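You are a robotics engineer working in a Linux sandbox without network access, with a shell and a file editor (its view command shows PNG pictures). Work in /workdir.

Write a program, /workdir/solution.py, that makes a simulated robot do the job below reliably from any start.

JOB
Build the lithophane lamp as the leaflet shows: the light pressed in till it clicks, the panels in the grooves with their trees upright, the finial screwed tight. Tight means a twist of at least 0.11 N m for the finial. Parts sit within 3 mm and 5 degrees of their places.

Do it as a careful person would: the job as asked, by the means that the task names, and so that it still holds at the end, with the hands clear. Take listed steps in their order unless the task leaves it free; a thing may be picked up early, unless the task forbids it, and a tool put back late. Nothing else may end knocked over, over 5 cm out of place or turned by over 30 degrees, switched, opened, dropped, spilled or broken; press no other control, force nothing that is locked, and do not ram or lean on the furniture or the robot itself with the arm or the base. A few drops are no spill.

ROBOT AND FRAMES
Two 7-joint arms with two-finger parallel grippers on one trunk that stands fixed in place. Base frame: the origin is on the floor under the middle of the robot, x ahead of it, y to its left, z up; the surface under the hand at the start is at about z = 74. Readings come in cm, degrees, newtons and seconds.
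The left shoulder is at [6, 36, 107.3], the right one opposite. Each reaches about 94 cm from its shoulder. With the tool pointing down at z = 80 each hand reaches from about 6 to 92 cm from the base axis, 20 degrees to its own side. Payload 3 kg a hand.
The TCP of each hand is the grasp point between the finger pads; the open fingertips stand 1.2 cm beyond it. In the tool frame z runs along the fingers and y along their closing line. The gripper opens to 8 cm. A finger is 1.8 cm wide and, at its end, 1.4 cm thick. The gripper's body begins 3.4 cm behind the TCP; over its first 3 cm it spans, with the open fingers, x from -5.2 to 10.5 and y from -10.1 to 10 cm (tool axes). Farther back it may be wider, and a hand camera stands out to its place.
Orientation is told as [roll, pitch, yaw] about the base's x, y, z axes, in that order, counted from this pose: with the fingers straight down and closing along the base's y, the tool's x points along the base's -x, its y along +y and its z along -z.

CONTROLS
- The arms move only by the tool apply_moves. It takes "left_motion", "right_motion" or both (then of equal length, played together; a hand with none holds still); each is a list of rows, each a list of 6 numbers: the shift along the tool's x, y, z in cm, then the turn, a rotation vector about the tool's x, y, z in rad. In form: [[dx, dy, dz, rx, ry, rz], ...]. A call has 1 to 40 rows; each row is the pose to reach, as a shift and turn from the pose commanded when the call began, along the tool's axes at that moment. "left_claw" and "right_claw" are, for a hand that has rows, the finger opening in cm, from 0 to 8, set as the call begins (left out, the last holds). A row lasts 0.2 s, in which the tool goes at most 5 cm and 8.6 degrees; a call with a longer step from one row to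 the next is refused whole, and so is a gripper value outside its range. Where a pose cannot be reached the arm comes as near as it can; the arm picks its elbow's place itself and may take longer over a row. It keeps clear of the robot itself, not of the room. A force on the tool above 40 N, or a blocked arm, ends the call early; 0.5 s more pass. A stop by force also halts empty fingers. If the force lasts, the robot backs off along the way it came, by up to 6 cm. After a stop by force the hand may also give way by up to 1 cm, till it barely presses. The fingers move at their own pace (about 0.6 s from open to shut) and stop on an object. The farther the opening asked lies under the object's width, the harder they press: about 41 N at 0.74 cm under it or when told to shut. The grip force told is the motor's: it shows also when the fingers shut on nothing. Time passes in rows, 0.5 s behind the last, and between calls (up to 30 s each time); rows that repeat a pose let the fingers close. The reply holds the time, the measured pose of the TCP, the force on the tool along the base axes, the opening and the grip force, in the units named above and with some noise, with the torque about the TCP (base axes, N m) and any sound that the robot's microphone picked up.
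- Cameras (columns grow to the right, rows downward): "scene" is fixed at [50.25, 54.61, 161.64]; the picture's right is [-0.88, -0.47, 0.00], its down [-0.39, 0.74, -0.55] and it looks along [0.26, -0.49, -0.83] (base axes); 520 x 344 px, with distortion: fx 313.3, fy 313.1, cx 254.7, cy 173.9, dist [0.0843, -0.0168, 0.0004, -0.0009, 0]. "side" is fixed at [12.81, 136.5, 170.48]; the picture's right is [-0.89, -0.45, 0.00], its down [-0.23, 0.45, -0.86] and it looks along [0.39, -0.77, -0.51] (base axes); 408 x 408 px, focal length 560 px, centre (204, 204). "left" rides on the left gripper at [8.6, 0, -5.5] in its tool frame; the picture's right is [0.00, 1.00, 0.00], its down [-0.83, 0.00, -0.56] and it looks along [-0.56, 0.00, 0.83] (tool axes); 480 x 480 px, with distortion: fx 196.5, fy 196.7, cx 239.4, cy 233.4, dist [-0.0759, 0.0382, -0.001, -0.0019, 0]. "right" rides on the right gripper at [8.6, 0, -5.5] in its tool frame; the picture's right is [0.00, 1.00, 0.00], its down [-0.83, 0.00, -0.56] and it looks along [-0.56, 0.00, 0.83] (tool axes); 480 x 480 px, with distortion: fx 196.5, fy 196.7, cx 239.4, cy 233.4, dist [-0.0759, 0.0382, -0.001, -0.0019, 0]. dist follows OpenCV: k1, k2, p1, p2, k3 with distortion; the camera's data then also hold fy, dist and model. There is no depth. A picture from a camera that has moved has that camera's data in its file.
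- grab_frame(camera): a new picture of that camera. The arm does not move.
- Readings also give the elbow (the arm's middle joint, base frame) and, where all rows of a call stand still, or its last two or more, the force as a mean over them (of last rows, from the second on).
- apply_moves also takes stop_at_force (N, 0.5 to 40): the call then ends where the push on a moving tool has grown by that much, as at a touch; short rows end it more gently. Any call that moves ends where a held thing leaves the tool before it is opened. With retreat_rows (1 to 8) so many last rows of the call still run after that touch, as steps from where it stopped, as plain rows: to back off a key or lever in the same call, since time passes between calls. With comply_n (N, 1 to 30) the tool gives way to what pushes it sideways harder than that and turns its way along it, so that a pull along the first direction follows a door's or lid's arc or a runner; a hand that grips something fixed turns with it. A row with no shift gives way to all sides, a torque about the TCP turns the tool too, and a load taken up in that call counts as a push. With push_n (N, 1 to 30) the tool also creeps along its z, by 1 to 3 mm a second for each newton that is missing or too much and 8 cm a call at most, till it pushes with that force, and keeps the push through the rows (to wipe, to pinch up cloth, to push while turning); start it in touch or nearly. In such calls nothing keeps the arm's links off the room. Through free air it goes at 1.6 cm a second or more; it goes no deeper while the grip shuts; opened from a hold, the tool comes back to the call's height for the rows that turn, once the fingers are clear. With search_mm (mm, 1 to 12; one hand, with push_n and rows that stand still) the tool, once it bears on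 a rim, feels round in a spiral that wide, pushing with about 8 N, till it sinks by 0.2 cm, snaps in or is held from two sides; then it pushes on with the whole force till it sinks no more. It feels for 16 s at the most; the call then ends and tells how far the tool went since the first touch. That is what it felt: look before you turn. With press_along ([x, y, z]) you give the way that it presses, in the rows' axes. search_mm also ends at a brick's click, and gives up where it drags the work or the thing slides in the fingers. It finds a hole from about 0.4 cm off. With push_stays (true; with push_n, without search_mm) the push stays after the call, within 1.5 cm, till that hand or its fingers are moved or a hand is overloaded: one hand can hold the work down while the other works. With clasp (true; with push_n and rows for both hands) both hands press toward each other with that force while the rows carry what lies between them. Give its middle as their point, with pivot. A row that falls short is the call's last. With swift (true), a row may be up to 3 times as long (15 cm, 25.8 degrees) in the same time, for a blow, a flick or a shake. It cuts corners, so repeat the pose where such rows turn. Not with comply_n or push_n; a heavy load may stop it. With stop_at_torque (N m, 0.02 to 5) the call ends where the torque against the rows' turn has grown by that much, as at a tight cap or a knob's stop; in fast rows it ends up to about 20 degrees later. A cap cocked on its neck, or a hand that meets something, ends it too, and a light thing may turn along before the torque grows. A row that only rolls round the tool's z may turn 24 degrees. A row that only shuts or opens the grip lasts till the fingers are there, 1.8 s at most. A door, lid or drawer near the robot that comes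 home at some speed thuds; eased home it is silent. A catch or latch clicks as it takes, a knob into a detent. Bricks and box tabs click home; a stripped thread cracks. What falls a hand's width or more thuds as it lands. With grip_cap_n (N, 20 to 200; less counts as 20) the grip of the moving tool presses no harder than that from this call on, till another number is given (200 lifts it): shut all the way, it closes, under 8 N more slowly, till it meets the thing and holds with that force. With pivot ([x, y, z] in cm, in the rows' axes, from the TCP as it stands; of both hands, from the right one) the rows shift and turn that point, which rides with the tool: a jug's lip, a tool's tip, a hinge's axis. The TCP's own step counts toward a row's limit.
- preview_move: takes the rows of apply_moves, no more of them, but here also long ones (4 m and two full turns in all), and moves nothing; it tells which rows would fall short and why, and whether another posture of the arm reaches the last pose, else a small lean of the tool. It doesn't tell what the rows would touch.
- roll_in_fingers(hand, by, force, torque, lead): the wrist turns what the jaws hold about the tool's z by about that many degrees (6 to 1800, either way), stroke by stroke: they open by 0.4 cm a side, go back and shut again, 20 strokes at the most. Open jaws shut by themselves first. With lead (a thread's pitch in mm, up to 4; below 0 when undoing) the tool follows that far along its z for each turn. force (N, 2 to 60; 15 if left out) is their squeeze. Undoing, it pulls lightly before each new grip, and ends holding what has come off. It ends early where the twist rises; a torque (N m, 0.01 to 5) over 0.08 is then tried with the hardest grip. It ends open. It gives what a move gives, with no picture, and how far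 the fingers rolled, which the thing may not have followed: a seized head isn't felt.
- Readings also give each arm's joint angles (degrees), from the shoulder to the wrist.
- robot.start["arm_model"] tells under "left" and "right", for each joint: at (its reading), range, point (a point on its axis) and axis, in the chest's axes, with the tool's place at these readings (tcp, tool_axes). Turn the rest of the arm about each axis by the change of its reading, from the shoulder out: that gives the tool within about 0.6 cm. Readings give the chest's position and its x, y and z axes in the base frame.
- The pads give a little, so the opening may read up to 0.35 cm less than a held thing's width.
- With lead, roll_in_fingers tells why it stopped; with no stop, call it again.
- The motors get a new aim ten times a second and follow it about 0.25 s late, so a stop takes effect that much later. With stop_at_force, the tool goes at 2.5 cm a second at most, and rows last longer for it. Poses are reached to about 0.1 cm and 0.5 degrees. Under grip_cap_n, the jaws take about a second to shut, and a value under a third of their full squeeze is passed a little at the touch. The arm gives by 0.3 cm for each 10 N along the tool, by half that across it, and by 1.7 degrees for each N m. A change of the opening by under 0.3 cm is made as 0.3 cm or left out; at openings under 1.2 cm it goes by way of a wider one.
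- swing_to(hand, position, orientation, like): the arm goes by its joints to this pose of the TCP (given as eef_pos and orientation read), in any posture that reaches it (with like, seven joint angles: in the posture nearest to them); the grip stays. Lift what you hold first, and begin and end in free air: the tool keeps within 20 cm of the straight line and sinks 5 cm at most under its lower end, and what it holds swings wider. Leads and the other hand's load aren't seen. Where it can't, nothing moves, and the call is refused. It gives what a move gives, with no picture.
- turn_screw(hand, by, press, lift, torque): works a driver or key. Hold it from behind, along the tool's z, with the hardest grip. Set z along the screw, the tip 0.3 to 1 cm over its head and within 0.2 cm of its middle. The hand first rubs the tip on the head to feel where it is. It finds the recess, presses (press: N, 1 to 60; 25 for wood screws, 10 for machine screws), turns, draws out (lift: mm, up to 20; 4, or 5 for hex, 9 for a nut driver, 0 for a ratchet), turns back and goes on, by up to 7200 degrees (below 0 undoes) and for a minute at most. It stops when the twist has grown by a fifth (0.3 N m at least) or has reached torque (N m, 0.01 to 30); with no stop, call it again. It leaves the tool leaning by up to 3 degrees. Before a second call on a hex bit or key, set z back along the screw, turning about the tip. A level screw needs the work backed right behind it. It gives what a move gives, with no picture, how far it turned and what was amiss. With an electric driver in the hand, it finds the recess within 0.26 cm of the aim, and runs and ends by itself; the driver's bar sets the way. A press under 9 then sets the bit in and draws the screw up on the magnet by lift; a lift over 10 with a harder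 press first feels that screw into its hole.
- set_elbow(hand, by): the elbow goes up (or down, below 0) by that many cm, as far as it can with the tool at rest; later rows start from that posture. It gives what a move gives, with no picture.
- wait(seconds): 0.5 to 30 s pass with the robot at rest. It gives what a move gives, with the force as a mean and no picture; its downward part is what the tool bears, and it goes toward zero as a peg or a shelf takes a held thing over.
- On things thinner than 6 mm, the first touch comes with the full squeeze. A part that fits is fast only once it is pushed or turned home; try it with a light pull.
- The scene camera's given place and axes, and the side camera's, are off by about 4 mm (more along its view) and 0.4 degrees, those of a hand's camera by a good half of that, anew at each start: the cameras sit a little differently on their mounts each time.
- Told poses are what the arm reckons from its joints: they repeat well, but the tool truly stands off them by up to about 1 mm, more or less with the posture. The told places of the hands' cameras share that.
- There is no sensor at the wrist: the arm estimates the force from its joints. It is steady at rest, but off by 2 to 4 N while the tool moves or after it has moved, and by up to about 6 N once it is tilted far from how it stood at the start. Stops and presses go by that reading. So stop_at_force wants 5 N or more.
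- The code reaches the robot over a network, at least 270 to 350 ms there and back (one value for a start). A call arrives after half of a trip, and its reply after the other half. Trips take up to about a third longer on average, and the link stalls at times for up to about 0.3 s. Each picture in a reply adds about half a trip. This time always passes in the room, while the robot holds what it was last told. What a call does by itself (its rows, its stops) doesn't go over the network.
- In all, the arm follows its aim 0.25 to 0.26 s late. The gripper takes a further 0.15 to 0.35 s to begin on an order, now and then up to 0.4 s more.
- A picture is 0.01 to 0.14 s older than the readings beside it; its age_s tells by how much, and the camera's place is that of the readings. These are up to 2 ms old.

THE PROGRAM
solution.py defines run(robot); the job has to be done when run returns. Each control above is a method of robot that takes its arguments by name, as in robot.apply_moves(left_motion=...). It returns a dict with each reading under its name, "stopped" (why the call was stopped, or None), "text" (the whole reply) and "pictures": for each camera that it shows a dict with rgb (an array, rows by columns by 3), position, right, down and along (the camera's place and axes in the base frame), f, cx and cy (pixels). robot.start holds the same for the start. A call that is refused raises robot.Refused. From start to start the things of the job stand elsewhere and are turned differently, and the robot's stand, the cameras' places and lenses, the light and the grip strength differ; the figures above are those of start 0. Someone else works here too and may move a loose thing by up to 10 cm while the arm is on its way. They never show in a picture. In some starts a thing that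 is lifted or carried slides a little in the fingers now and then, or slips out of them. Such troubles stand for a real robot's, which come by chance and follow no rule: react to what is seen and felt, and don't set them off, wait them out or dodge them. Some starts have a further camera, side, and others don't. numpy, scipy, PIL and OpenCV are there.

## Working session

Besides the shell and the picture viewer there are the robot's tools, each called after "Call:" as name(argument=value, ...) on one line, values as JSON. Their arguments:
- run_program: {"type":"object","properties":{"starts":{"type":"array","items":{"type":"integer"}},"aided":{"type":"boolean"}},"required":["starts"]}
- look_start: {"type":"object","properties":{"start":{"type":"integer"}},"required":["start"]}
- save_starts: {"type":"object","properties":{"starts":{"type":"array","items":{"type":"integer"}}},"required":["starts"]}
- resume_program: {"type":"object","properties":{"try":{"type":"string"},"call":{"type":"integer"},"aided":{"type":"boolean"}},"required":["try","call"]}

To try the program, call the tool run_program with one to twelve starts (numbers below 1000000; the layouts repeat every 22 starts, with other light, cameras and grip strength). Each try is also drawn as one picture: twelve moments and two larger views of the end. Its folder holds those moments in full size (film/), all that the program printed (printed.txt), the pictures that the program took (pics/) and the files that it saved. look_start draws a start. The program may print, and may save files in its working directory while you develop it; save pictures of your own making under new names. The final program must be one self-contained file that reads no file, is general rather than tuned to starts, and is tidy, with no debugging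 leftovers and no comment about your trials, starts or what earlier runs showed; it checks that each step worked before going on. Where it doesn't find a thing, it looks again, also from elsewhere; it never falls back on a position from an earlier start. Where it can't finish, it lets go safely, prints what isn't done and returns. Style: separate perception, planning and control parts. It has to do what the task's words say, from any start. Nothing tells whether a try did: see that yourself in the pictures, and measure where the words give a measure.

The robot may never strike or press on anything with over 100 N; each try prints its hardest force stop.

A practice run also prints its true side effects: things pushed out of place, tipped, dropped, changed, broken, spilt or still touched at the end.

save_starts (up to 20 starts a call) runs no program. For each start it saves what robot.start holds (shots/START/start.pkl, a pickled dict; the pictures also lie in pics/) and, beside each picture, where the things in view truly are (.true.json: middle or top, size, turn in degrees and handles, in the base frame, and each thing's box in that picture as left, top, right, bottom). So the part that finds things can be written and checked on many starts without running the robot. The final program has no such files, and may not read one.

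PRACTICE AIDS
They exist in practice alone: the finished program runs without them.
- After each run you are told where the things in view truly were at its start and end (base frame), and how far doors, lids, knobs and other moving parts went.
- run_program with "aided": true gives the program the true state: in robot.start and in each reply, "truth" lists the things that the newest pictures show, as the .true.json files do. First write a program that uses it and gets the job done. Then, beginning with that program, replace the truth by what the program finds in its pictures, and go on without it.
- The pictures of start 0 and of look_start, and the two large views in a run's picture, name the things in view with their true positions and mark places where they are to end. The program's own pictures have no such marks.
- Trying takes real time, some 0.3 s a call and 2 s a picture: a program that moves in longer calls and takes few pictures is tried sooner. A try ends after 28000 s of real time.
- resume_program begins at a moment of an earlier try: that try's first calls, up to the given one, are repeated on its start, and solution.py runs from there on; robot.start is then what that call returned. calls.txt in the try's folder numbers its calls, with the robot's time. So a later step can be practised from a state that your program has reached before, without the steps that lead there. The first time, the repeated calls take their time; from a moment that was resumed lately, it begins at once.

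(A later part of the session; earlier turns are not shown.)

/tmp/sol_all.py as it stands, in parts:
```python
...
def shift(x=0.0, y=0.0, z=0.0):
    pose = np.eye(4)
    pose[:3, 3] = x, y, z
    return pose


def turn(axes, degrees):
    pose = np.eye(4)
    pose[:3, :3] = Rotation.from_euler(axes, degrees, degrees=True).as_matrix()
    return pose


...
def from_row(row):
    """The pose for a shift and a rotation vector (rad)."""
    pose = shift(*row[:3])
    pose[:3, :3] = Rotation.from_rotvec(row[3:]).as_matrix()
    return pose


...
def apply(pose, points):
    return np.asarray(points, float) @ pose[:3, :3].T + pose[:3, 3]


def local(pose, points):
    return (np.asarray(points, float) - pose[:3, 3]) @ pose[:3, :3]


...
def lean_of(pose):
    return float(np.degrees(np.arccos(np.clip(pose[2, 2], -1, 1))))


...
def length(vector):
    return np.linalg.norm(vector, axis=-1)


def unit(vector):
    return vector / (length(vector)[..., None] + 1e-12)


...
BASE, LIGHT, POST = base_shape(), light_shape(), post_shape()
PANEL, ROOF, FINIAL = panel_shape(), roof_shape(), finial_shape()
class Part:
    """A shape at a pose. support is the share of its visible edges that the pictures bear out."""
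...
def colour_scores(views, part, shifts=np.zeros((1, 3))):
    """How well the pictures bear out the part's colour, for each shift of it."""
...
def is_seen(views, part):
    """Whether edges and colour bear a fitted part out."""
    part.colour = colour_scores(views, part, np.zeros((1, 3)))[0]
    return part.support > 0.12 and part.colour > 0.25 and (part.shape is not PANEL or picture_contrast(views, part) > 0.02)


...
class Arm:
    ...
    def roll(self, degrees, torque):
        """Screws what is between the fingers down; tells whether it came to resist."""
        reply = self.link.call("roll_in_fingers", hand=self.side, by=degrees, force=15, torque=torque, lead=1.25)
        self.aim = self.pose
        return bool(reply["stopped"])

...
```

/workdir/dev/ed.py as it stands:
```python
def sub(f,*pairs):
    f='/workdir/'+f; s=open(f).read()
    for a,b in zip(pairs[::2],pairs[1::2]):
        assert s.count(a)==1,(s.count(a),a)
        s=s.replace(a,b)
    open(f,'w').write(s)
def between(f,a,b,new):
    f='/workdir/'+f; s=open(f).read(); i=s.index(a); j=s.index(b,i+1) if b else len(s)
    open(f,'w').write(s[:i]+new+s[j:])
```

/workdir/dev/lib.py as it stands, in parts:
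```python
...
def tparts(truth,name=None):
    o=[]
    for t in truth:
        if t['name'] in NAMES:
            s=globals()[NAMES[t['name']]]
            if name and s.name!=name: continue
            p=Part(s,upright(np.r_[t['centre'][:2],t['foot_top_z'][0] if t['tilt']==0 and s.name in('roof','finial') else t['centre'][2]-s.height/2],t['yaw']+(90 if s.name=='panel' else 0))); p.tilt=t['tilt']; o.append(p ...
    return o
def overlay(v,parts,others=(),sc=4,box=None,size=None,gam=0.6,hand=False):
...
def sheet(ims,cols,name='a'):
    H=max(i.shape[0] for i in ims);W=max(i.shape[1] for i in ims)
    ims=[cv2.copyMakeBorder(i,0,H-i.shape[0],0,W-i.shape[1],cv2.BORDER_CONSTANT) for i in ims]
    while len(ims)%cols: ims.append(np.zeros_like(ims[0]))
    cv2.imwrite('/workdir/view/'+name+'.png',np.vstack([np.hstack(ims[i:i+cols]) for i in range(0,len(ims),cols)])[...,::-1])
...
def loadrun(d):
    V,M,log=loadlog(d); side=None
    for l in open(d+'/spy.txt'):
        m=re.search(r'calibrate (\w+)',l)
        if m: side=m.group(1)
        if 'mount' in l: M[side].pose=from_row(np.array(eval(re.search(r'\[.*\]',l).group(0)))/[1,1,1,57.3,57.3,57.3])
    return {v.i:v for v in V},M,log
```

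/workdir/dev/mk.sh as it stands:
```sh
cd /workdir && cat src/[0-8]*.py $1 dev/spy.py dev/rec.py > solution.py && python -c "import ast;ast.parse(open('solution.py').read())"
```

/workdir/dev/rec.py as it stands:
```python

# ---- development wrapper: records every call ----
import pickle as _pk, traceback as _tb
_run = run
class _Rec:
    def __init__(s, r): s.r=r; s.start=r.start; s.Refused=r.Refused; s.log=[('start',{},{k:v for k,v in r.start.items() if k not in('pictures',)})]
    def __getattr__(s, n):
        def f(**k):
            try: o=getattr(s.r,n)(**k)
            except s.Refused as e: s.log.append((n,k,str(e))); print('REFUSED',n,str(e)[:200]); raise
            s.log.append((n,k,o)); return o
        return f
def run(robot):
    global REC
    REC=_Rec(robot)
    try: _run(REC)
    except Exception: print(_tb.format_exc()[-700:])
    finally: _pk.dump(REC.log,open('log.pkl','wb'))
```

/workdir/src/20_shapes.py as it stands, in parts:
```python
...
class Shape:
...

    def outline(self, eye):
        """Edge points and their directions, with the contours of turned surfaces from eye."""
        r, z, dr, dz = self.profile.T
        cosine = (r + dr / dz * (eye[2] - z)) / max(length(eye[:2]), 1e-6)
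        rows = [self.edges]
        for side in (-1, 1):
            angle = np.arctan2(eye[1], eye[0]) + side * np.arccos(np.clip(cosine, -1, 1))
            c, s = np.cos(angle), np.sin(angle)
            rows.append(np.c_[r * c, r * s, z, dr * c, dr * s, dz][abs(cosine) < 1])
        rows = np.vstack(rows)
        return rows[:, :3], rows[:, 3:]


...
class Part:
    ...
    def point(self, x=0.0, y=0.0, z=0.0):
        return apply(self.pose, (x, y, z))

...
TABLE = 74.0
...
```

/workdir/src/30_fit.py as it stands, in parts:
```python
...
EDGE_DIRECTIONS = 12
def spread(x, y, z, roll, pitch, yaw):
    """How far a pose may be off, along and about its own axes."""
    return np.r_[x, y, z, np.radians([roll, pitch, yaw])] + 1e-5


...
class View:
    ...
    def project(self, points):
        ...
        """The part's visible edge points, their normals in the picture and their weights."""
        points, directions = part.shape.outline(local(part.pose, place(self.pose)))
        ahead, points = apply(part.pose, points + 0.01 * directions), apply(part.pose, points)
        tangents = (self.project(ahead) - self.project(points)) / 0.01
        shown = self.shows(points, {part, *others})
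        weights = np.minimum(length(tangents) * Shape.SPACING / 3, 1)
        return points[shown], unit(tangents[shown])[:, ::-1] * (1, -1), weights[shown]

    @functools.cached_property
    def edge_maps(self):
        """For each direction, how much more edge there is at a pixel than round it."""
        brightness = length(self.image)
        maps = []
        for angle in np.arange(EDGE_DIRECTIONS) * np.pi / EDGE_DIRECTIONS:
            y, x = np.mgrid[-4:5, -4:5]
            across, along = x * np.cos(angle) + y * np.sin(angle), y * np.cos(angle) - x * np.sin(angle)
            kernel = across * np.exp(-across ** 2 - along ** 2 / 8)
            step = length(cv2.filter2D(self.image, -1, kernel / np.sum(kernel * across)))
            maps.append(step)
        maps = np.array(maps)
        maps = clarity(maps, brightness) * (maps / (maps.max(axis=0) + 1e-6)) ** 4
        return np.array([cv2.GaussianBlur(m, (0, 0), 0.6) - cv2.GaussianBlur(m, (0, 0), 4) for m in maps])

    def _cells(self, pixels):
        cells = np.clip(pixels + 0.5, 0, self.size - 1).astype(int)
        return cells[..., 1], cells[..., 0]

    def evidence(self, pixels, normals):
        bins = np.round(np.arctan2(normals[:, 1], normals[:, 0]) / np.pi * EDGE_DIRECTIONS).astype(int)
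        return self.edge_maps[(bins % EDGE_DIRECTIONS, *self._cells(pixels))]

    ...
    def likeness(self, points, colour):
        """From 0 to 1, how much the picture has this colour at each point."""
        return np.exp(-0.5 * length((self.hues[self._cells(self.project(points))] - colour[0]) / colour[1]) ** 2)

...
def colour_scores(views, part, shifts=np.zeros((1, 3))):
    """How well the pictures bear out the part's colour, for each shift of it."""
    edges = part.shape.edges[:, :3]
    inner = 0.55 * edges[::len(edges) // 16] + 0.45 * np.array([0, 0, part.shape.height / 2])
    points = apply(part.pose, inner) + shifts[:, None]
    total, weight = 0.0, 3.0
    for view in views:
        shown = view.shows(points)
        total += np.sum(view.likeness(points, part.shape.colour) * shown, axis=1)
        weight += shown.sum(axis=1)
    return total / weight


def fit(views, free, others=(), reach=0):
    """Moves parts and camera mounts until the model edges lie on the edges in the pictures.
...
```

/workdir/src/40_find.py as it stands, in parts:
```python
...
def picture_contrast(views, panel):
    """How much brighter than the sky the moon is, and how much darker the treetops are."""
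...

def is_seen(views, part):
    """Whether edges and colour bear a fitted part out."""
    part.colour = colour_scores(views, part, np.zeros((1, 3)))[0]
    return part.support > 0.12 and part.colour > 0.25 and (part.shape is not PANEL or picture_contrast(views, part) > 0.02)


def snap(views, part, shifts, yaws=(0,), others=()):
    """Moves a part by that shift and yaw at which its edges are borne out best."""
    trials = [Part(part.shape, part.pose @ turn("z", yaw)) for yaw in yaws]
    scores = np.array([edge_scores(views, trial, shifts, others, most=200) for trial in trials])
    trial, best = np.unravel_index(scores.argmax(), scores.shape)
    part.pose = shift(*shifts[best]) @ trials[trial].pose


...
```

Call:
resume_program(try="018_start14", call=98, aided=true)

```text
start 14: the program ran to its end; ended at 499 s after 149 calls; force stops 0; side effects: none; picture: runs/022_start14/film.png
truly, at the start (base frame, cm): lamp base middle [79.5, 13.0, 75.2], turned -89.0 degrees; grooved post middle [73.6, -18.7, 79.6], turned -100.0 degrees; picture panel middle [73.1, -7.9, 78.6], turned -100.0 degrees; grooved post middle [81.8, -20.1, 79.6], turned -100.0 degrees; picture panel middle [77.4, -8.7, 78.6], turned -100.0 degrees; grooved post middle [72.1, -26.5, 79.6], turned -100.0 degrees; picture panel middle [81.7, -9.5, 78.6], turned -100.0 degrees; grooved post middle [80.4, -28.0, 79.6], turned -100.0 degrees; picture panel middle [86.0, -10.2, 78.6], turned -100.0 degrees; lamp roof middle [83.0, 43.4, 76.9], turned -90.0 degrees; puck light middle [87.5, 28.4, 75.6], turned -90.0 degrees; finial middle [78.5, 28.4, 76.1], turned -90.0 degrees; lamp panel board middle [78.0, -17.4, 75.2], turned -100.0 degrees; lamp roof board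 middle [83.0, 37.4, 74.3], turned -90.0 degrees; orange t-shirt middle [81.1, -47.2, 77.6], its own corners (two of the hem, then the upper outer ends) [[81.6, -55.1, 74.5], [80.7, -47.9, 74.5], [90.9, -42.2, 74.5], [73.4, -52.6, 74.5]], the middle of its top edge [83.4, -38.8, 74.9], 21% lying open
truly, at the end (base frame, cm): lamp base middle [56.0, 4.0, 75.2], turned -90.0 degrees; grooved post middle [65.3, -15.8, 74.9], turned -139.0 degrees; picture panel middle [73.0, -7.7, 79.4], turned -101.0 degrees; grooved post middle [77.6, -14.9, 75.5], turned 79.0 degrees; picture panel middle [75.3, -8.4, 79.5], turned -100.0 degrees; grooved post middle [65.7, -22.1, 75.3], turned 170.0 degrees; picture panel middle [82.3, -7.6, 76.6], turned -102.0 degrees; grooved post middle [79.0, -31.2, 78.1], turned -74.0 degrees; picture panel middle [86.1, -10.3, 78.6], turned -100.0 degrees; lamp roof middle [83.0, 43.4, 76.9], turned -90.0 degrees; puck light middle [56.0, 4.0, 76.2], turned -105.0 degrees; finial middle [78.5, 28.4, 76.1], turned -90.0 degrees; lamp panel board middle [78.1, -17.4, 75.2], turned -100.0 degrees; orange t-shirt middle [81.1, -47.2, 77.6], its own corners (two of the hem, then the upper outer ends) [[81.6, -55.1, 74.5], [80.7, -47.9, 74.5], [90.9, -42.3, 74.5], [73.4, -52.7, 74.5]], the middle of its top edge [83.4, -38.8, 74.9], 21% lying open; laundry bin middle [82.0, -47.5, 78.2], turned 0.0 degrees; lamp roof board middle [83.0, 37.4, 74.3], turned -90.0 degrees
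no hand can get there
```

```bash
cd /workdir && sh dev/mk.sh && cat > dev/drops.py <<'E'
exec(open('/workdir/dev/lib.py').read())
def drops(d):
    V,M,log=loadrun(d); src={'020':'019_start5','021':'019_start10','022':'018_start14'}[d[5:8]]
    for h,m in loadrun('runs/'+src)[1].items(): M[h].pose=m.pose
    for l in open(d+'/spy.txt'):
        if '## dropped' in l:
            w=l.split(); i=int(w[0]); vs=[V[j] for j in V if j<=i][-4:]
            yield vs,globals()[w[4].upper()],np.array(w[5:8],float)
if __name__=='__main__' and 'NOSHOW' not in globals():
    ims=[]
    for d in ('runs/020_start5','runs/021_start10','runs/022_start14'):
        for vs,sh,c in drops(d):
            ims.append(overlay(vs[0],[Part(FINIAL,shift(0,0,0))],box=(130,130,370,370),sc=1))
    sheet(ims,6)
E
python dev/drops.py
```

```text
(no output)
```

View /workdir/view/a.png

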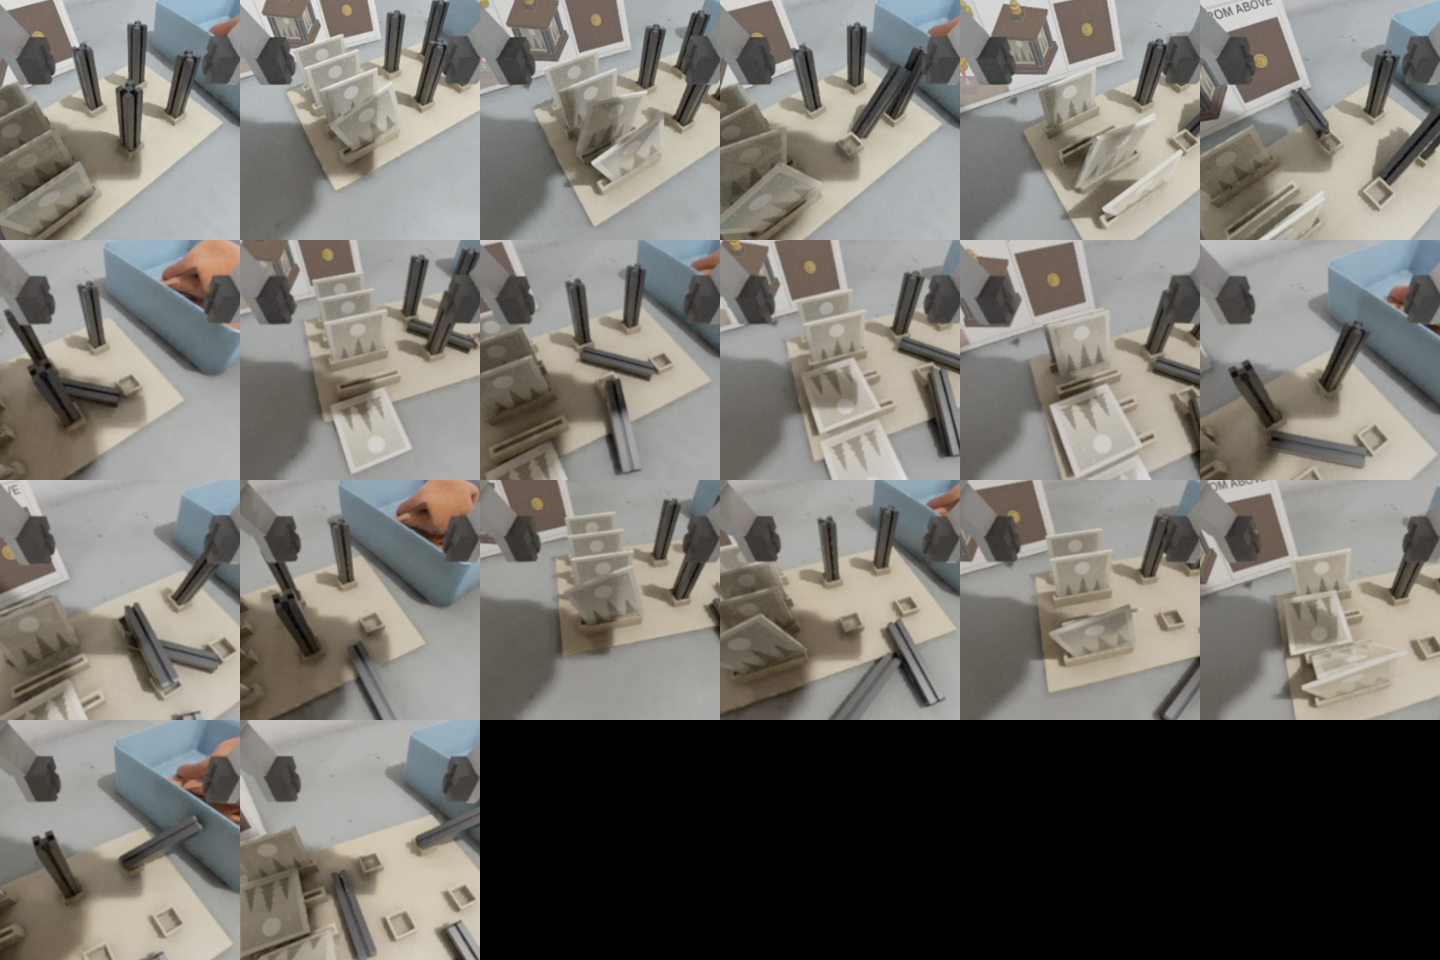

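```bash
cd /workdir && cat > src/42_fallen.py <<'E'
def directions(count, lowest):
    """Unit vectors spread evenly over the sphere, from straight up down to a height."""
    k = np.arange(count) + 0.5
    z, angle = 1 - (1 - lowest) * k / count, k * np.pi * (3 - np.sqrt(5))
    return np.c_[np.sqrt(1 - z * z)[:, None] * np.c_[np.cos(angle), np.sin(angle)], z]


def attitudes(shape, step=7.5):
    """All ways that a shape can be turned, from upright to a little past lying."""
    for axis in directions(round(27000 / step ** 2), -0.3):
        swing = from_row(np.r_[0, 0, 0, unit(np.cross((0, 0, 1), axis)) * np.arccos(axis[2])])
        for spin in np.arange(0, shape.symmetry or 1, step * 4 / length(shape.edges[:, :2]).max()):
            yield swing @ turn("z", spin) @ shift(z=-shape.height / 2)


class Volume:
    """For each cell of the space round a spot, how well the pictures bear out an edge or a colour there."""

    CELL, RADIUS, MARGIN = 0.3, 18.0, 6.0
    WAYS = directions(50, 0)

    def __init__(self, views, spot, colour):
        self.corner = np.r_[spot[:2] - self.RADIUS, TABLE - 0.3]
        self.size = np.round(np.array([2 * self.RADIUS, 2 * self.RADIUS, 15]) / self.CELL).astype(int)
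        cells = self.corner + np.indices(self.size).reshape(3, -1).T * self.CELL
        layers = np.zeros((len(self.WAYS) + 1, len(cells)), np.float32)
        for view in views:
            pixels, rates = view.project(cells), view.rates(cells)
            for layer, way in zip(layers, self.WAYS):
                layer += view.evidence(pixels, (way @ rates)[:, ::-1] * (1, -1), wide=True)
            layers[-1] += view.likeness(cells, colour)
        self.layers = layers.reshape(-1, *self.size).transpose(0, 3, 1, 2).copy() / len(views)

    def best_place(self, shape, attitude):
        """The best score of a shape that rests on or a little over the table, so turned, and its pose there."""
        edges = shape.edges[np.linspace(0, len(shape.edges) - 1, 70).astype(int)]
        points = apply(attitude, np.vstack([edges[:, :3], shape.inside()]))
        ways = abs(edges[:, 3:] @ attitude[:3, :3].T @ self.WAYS.T).argmax(axis=1)
        lift = np.array([self.MARGIN, self.MARGIN, -apply(attitude, shape.edges[:, :3])[:, 2].min()])
        span = self.size[0] - round(2 * self.MARGIN / self.CELL)
        sums = np.zeros((2, 11, span, span), np.float32)
        for way, (x, y, z) in itertools.zip_longest(ways, np.round((points + lift) / self.CELL).astype(int), fillvalue=-1):
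            sums[int(way < 0)] += self.layers[way, z:z + 11, x:x + span, y:y + span]
        scores = sums[0] / len(ways) * (0.5 + sums[1] / (len(points) - len(ways)))
        z, x, y = np.unravel_index(scores.argmax(), scores.shape)
        return scores.max(), shift(*self.corner + lift + np.array([x, y, z]) * self.CELL) @ attitude


def settle(views, part, others=()):
    """Fits a part that may lie any way."""
    for reach in (4, 0):
        fit(views, {part: spread(0.5, 0.5, 0.5, 6, 6, 8 if part.shape.symmetry else 0)}, others, reach)


def search_fallen(views, shape, spot, others):
    """The likeliest part of this shape that stands, leans or lies near a spot, apart from known ones."""
    volume = Volume(views, spot, shape.colour)
    candidates = sorted((volume.best_place(shape, attitude) for attitude in attitudes(shape)), key=lambda c: -c[0])
    ends = [(0, 0, 0), (0, 0, shape.height)]
    tried = [apply(part.pose, ends) for part in others if part.shape is shape]
    found = []
    for score, pose in candidates:
        if len(found) < 12 and all(length(apply(pose, ends) - other).max() > 1.2 for other in tried):
            tried.append(apply(pose, ends))
            found.append(Part(shape, pose))
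            found[-1].score = score
            settle(views, found[-1], others)
    return found


E
cat > /tmp/e4.py <<'E'
exec(open('/workdir/dev/ed.py').read())
sub('src/30_fit.py','''    def evidence(self, pixels, normals):
        bins = np.round(np.arctan2(normals[:, 1], normals[:, 0]) / np.pi * EDGE_DIRECTIONS).astype(int)
        return self.edge_maps[(''','''    def evidence(self, pixels, normals, wide=False):
        bins = np.round(np.arctan2(normals[:, 1], normals[:, 0]) / np.pi * EDGE_DIRECTIONS).astype(int)
        return (self.wide_maps if wide else self.edge_maps)[(''',
'    def _cells(self','''    @functools.cached_property
    def wide_maps(self):
        """The same for an edge that may be two pixels and one direction off."""
        maps = np.max([np.roll(self.edge_maps, k, axis=0) * (1 - 0.2 * abs(k)) for k in (-1, 0, 1)], axis=0)
        maps = [cv2.dilate(m, np.ones((3, 3))) for m in maps]
        return np.array([cv2.GaussianBlur(m, (0, 0), 1) - cv2.GaussianBlur(m, (0, 0), 8) for m in maps])

    def _cells(self''',
'''    edges = part.shape.edges[:, :3]
    inner = 0.55 * edges[::len(edges) // 16] + 0.45 * np.array([0, 0, part.shape.height / 2])
    points = apply(part.pose, inner) + shifts[:, None]
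''','''    points = apply(part.pose, part.shape.inside()) + shifts[:, None]
''')
sub('src/20_shapes.py','    def outline(self, eye):','''    def inside(self):
        """A few points well within the outline."""
        return 0.55 * self.edges[::len(self.edges) // 16, :3] + 0.45 * np.array([0, 0, self.height / 2])

    def outline(self, eye):''')
E
python /tmp/e4.py; cat > /tmp/f1.py <<'E'
NOSHOW=1
exec(open('/workdir/dev/drops.py').read())
import time
out=[]
for d in sys.argv[2:]:
  for vs,sh,c in drops(d):
    T={(t['name'],*t['centre']):t for v in vs for t in v.truth if t['name'] in NAMES}.values()
    known=[p for p in tparts(list(T)) if p.tilt<2 and length((p.point()-c)[:2])>1.5]
    t0=time.time(); F=search_fallen(vs,sh,c,known)
    Ts=[t for t in T if NAMES[t['name']]==sh.name.upper()]
    def err(p): t=min(Ts,key=lambda t:length(t['centre']-p.point(z=sh.height/2))); return length(t['centre']-p.point(z=sh.height/2)),t['tilt']
    G=sorted(F,key=lambda p:-p.support)
    print(d[5:8],sh.name,'%ds'%(time.time()-t0),*['| #%d %.2f s%.2f %s e%.1f %d/%d'%(F.index(p),p.score,p.support,'Y' if is_seen(vs,p) else 'n',err(p)[0],lean_of(p.pose),err(p)[1]) for p in G[:4]],flush=True)
    out.append(overlay(vs[0],G[:1],known,size=240))
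sheet(out,6,sys.argv[1])
E
export OMP_NUM_THREADS=1 OPENBLAS_NUM_THREADS=1; python /tmp/f1.py a runs/020_start5 > /tmp/o1 2>&1 & python /tmp/f1.py b runs/021_start10 > /tmp/o2 2>&1; wait; cat /tmp/o1 /tmp/o2
```

```text
020 post 23s | #5 0.09 s0.23 Y e0.1 0/0 | #3 0.10 s0.20 Y e1.3 8/0 | #2 0.10 s0.19 Y e0.7 13/0 | #1 0.10 s0.15 Y e0.4 6/0
020 panel 44s | #0 0.16 s0.25 Y e0.1 17/17 | #9 0.11 s0.23 n e2.7 80/0 | #1 0.13 s0.19 Y e0.2 17/17 | #4 0.12 s0.15 n e11.7 15/17
020 panel 49s | #2 0.13 s0.23 n e2.0 76/0 | #8 0.12 s0.22 Y e0.1 17/17 | #4 0.13 s0.22 n e1.7 67/0 | #0 0.13 s0.21 n e2.4 93/0
020 post 23s | #6 0.09 s0.22 Y e0.2 5/0 | #2 0.10 s0.19 Y e1.2 3/0 | #1 0.10 s0.16 Y e0.4 6/0 | #3 0.10 s0.14 Y e0.5 10/0
020 panel 49s | #8 0.12 s0.23 n e17.7 63/0 | #7 0.12 s0.20 n e17.2 50/0 | #0 0.14 s0.18 n e3.0 93/17 | #10 0.12 s0.16 Y e0.1 3/0
020 post 23s | #1 0.10 s0.29 Y e0.1 40/40 | #6 0.09 s0.25 n e6.7 90/101 | #4 0.09 s0.25 n e6.7 90/101 | #0 0.10 s0.24 n e6.4 90/101
021 post 22s | #0 0.12 s0.19 Y e0.3 3/0 | #4 0.11 s0.18 Y e0.3 6/0 | #2 0.11 s0.18 Y e0.3 6/0 | #7 0.10 s0.15 Y e1.0 1/0
021 panel 47s | #0 0.22 s0.38 Y e0.1 95/95 | #7 0.12 s0.38 Y e0.1 95/95 | #2 0.13 s0.38 Y e0.1 94/95 | #10 0.12 s0.20 n e2.0 40/0
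021 post 23s | #7 0.09 s0.23 Y e0.1 90/90 | #2 0.11 s0.22 Y e0.1 0/0 | #4 0.10 s0.21 Y e0.2 5/0 | #0 0.12 s0.18 Y e0.4 9/0
021 panel 50s | #0 0.22 s0.38 Y e0.2 95/95 | #1 0.20 s0.38 Y e0.2 95/95 | #9 0.12 s0.37 Y e0.1 94/95 | #3 0.16 s0.33 Y e0.1 90/90
021 panel 48s | #1 0.17 s0.37 Y e0.1 90/90 | #0 0.21 s0.37 Y e0.1 90/90 | #4 0.13 s0.25 Y e0.2 84/90 | #2 0.16 s0.21 Y e0.1 12/13
021 post 21s | #11 0.08 s0.24 Y e0.1 16/17 | #9 0.08 s0.23 Y e0.1 90/90 | #0 0.09 s0.23 Y e0.1 90/90 | #8 0.08 s0.22 Y e0.1 90/90
021 post 21s | #3 0.08 s0.23 Y e0.1 89/90 | #11 0.08 s0.23 n e19.4 105/90 | #5 0.08 s0.23 Y e0.1 90/90 | #1 0.09 s0.22 Y e0.1 89/90
```

```bash
cd /workdir && cat > /tmp/e5.py <<'E'
exec(open('/workdir/dev/ed.py').read())
F='src/42_fallen.py'
sub(F,'def __init__(self, views, spot, colour):','def __init__(self, views, spot, colour, others):',
'''        self.layers = layers.reshape''','''        for part in others:
            extent, inside = part.shape.edges[:, :3], local(part.pose, cells)
            layers[:, np.all((inside > extent.min(axis=0) - 0.5) & (inside < extent.max(axis=0) + 0.5), axis=1)] = -0.2
        self.layers = layers.reshape''')
between(F,'def search_fallen(',None,'''def search_fallen(views, shape, spot, others):
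    """The parts of this shape that stand, lean or lie near the spot where one fell, best first."""
    volume = Volume(views, spot, shape.colour, others)
    candidates = sorted((volume.best_place(shape, attitude) for attitude in attitudes(shape)), key=lambda c: -c[0])
    tried, found = [], []
    for score, pose in candidates[:2000]:
        part = Part(shape, pose)
        ends = apply(pose, [(0, 0, 0), (0, 0, shape.height)])
        if len(tried) < 12 and all(length(ends - other).max() > 1.2 for other in tried) and looks_right(views, part):
            tried.append(ends)
            if shape is POST and lean_of(pose) > 75 and length(ends[1] - spot) < length(ends[0] - spot):
                part.pose = pose @ shift(z=shape.height) @ turn("x", 180)  # a post topples away from its foot
            settle(views, part, others)
            part.score = score, len(tried)
            found += [part] if is_seen(views, part) else []
    return sorted(found, key=lambda part: -part.support)


''')
between('src/40_find.py','def is_seen(','def snap(','''def looks_right(views, part):
    """Whether the part's colour is there, and a panel's picture the right way up."""
    return colour_scores(views, part)[0] > 0.25 and (part.shape is not PANEL or picture_contrast(views, part) > 0.02)


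def is_seen(views, part):
    return part.support > 0.12 and looks_right(views, part)


''')
sub('/tmp/f1.py',"'| #%d %.2f s%.2f %s e%.1f %d/%d'%(F.index(p),p.score,p.support,'Y' if is_seen(vs,p) else 'n',","'| %.2f #%d s%.2f c%.2f e%.1f %d/%d'%(*p.score,p.support,colour_scores(vs,p)[0],",
"    t0=time.time();","    known+=[p for p in old if any(length(t['centre']-p.point(z=p.shape.height/2))<.5 for t in T)]\n    t0=time.time();",
"for d in sys.argv[2:]:\n","for d in sys.argv[2:]:\n  old=[]\n","    out.append(","    old+=[p for p in G[:1] if lean_of(p.pose)>8]\n    out.append(","G[:4]","G[:3]")
E
python /tmp/e5.py; export OMP_NUM_THREADS=1 OPENBLAS_NUM_THREADS=1; python /tmp/f1.py a runs/020_start5 runs/021_start10 > /tmp/o1 2>&1 & python /tmp/f1.py b runs/022_start14 > /tmp/o2 2>&1; wait; cat /tmp/o1 /tmp/o2
```

```text
Traceback (most recent call last):
  File "/tmp/f1.py", line 13, in <module>
    print(d[5:8],sh.name,'%ds'%(time.time()-t0),*['| #%d %.2f s%.2f %s e%.1f %d/%d'%(F.index(p),p.score,p.support,'Y' if is_seen(vs,p) else 'n',err(p)[0],lean_of(p.pose),err(p)[1]) for p in G[:4]],flush=True)
                                                  ~~~~~~~~~~~~~~~~~~~~~~~~~~~~~~~~~^~~~~~~~~~~~~~~~~~~~~~~~~~~~~~~~~~~~~~~~~~~~~~~~~~~~~~~~~~~~~~~~~~~~~~~~~~~~~~~~~~~~~~~~~~~~~~~~~
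TypeError: must be real number, not tuple
Traceback (most recent call last):
  File "/tmp/f1.py", line 13, in <module>
    print(d[5:8],sh.name,'%ds'%(time.time()-t0),*['| #%d %.2f s%.2f %s e%.1f %d/%d'%(F.index(p),p.score,p.support,'Y' if is_seen(vs,p) else 'n',err(p)[0],lean_of(p.pose),err(p)[1]) for p in G[:4]],flush=True)
                                                  ~~~~~~~~~~~~~~~~~~~~~~~~~~~~~~~~~^~~~~~~~~~~~~~~~~~~~~~~~~~~~~~~~~~~~~~~~~~~~~~~~~~~~~~~~~~~~~~~~~~~~~~~~~~~~~~~~~~~~~~~~~~~~~~~~~
TypeError: must be real number, not tupleTraceback (most recent call last):
  File "/tmp/e5.py", line 37, in <module>
    sub('/tmp/f1.py',"'| #%d %.2f s%.2f %s e%.1f %d/%d'%(F.index(p),p.score,p.support,'Y' if is_seen(vs,p) else 'n',","'| %.2f #%d s%.2f c%.2f e%.1f %d/%d'%(*p.score,p.support,colour_scores(vs,p)[0],",
    ~~~^^^^^^^^^^^^^^^^^^^^^^^^^^^^^^^^^^^^^^^^^^^^^^^^^^^^^^^^^^^^^^^^^^^^^^^^^^^^^^^^^^^^^^^^^^^^^^^^^^^^^^^^^^^^^^^^^^^^^^^^^^^^^^^^^^^^^^^^^^^^^^^^^^^^^^^^^^^^^^^^^^^^^^^^^^^^^^^^^^^^^^^^^^^^^^^^^^
    "    t0=time.time();","    known+=[p for p in old if any(length(t['centre']-p.point(z=p.shape.height/2))<.5 for t in T)]\n    t0=time.time();",
    ^^^^^^^^^^^^^^^^^^^^^^^^^^^^^^^^^^^^^^^^^^^^^^^^^^^^^^^^^^^^^^^^^^^^^^^^^^^^^^^^^^^^^^^^^^^^^^^^^^^^^^^^^^^^^^^^^^^^^^^^^^^^^^^^^^^^^^^^^^^^^^^
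    "for d in sys.argv[2:]:\n","for d in sys.argv[2:]:\n  old=[]\n","    out.append(","    old+=[p for p in G[:1] if lean_of(p.pose)>8]\n    out.append(","G[:4]","G[:3]")
    ^^^^^^^^^^^^^^^^^^^^^^^^^^^^^^^^^^^^^^^^^^^^^^^^^^^^^^^^^^^^^^^^^^^^^^^^^^^^^^^^^^^^^^^^^^^^^^^^^^^^^^^^^^^^^^^^^^^^^^^^^^^^^^^^^^^^^^^^^^^^^^^^^^^^^^^^^^^^^^^^^^^^^^
  File "<string>", line 2, in sub
FileNotFoundError: [Errno 2] No such file or directory: '/workdir//tmp/f1.py'
```

```bash
cd /workdir && sed -i "s#f='/workdir/'+f;#f=f if f[0]=='/' else '/workdir/'+f;#" dev/ed.py && (head -1 /tmp/e5.py; sed -n '37,$p' /tmp/e5.py) | python - && export OMP_NUM_THREADS=1 OPENBLAS_NUM_THREADS=1 && (python /tmp/f1.py a runs/020_start5 runs/021_start10 > /tmp/o1 2>&1 & python /tmp/f1.py b runs/022_start14 > /tmp/o2 2>&1; wait; cat /tmp/o1 /tmp/o2)
```

```text
020 post 24s | 0.09 #1 s0.23 c0.64 e0.1 0/0 | 0.07 #4 s0.17 c0.63 e0.8 2/0 | 0.09 #2 s0.14 c0.63 e1.1 3/0
020 panel 49s | 0.16 #1 s0.25 c0.72 e0.1 17/17 | 0.11 #2 s0.14 c0.69 e0.3 19/17
020 panel 40s | 0.12 #1 s0.25 c0.72 e0.1 17/17
020 post 20s | 0.07 #7 s0.18 c0.61 e0.5 44/40 | 0.08 #2 s0.18 c0.61 e0.7 37/40
020 panel 45s | 0.08 #1 s0.21 c0.67 e0.2 0/0 | 0.07 #3 s0.14 c0.68 e0.1 2/0
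020 post 25s | 0.10 #1 s0.29 c0.59 e0.1 40/40 | 0.09 #9 s0.24 c0.48 e0.2 100/101 | 0.09 #6 s0.24 c0.48 e0.2 100/101
021 post 23s | 0.07 #11 s0.20 c0.68 e0.6 1/0 | 0.08 #3 s0.16 c0.40 e9.8 90/0 | 0.09 #1 s0.15 c0.48 e10.5 89/0
021 panel 52s | 0.11 #6 s0.38 c0.59 e0.1 95/95 | 0.22 #1 s0.38 c0.59 e0.1 95/95 | 0.12 #3 s0.38 c0.58 e0.1 95/95
021 post 26s | 0.09 #2 s0.24 c0.61 e0.1 89/90 | 0.09 #4 s0.23 c0.48 e0.2 101/101 | 0.09 #1 s0.23 c0.59 e0.1 90/90
021 panel 54s | 0.17 #2 s0.33 c0.76 e0.1 90/90 | 0.20 #1 s0.33 c0.76 e0.1 90/90 | 0.09 #10 s0.19 c0.77 e0.1 0/0
021 panel 51s | 0.09 #8 s0.39 c0.56 e0.1 90/90 | 0.16 #1 s0.21 c0.71 e0.1 12/13 | 0.13 #2 s0.14 c0.74 e0.1 21/13
021 post 25s | 0.08 #3 s0.24 c0.54 e0.1 16/17 | 0.07 #8 s0.22 c0.49 e1.5 101/101 | 0.08 #6 s0.18 c0.59 e1.2 16/17
021 post 22s | 0.09 #1 s0.23 c0.58 e0.1 89/90 | 0.09 #2 s0.23 c0.58 e0.1 89/90 | 0.08 #3 s0.22 c0.55 e0.1 89/90
022 post 24s | 0.08 #1 s0.20 c0.51 e0.1 95/95 | 0.07 #7 s0.14 c0.46 e8.8 90/0
022 panel 47s | 0.14 #1 s0.22 c0.84 e0.1 16/16 | 0.11 #2 s0.14 c0.79 e0.3 19/16
022 post 20s | 0.09 #2 s0.27 c0.46 e0.1 89/90 | 0.10 #1 s0.27 c0.48 e0.1 90/90 | 0.08 #3 s0.27 c0.48 e0.1 90/90
022 panel 40s | 0.07 #7 s0.13 c0.79 e0.3 4/0
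022 panel 39s | 0.12 #3 s0.34 c0.83 e0.1 90/90 | 0.21 #1 s0.34 c0.83 e0.1 90/90 | 0.17 #2 s0.34 c0.83 e0.1 90/90
022 post 23s | 0.14 #1 s0.23 c0.68 e0.1 64/65 | 0.09 #8 s0.21 c0.68 e0.3 61/65 | 0.09 #7 s0.20 c0.68 e0.4 69/65
022 post 23s | 0.09 #1 s0.23 c0.60 e0.1 89/90 | 0.08 #2 s0.23 c0.60 e0.1 89/90 | 0.07 #5 s0.23 c0.60 e0.1 89/90
```

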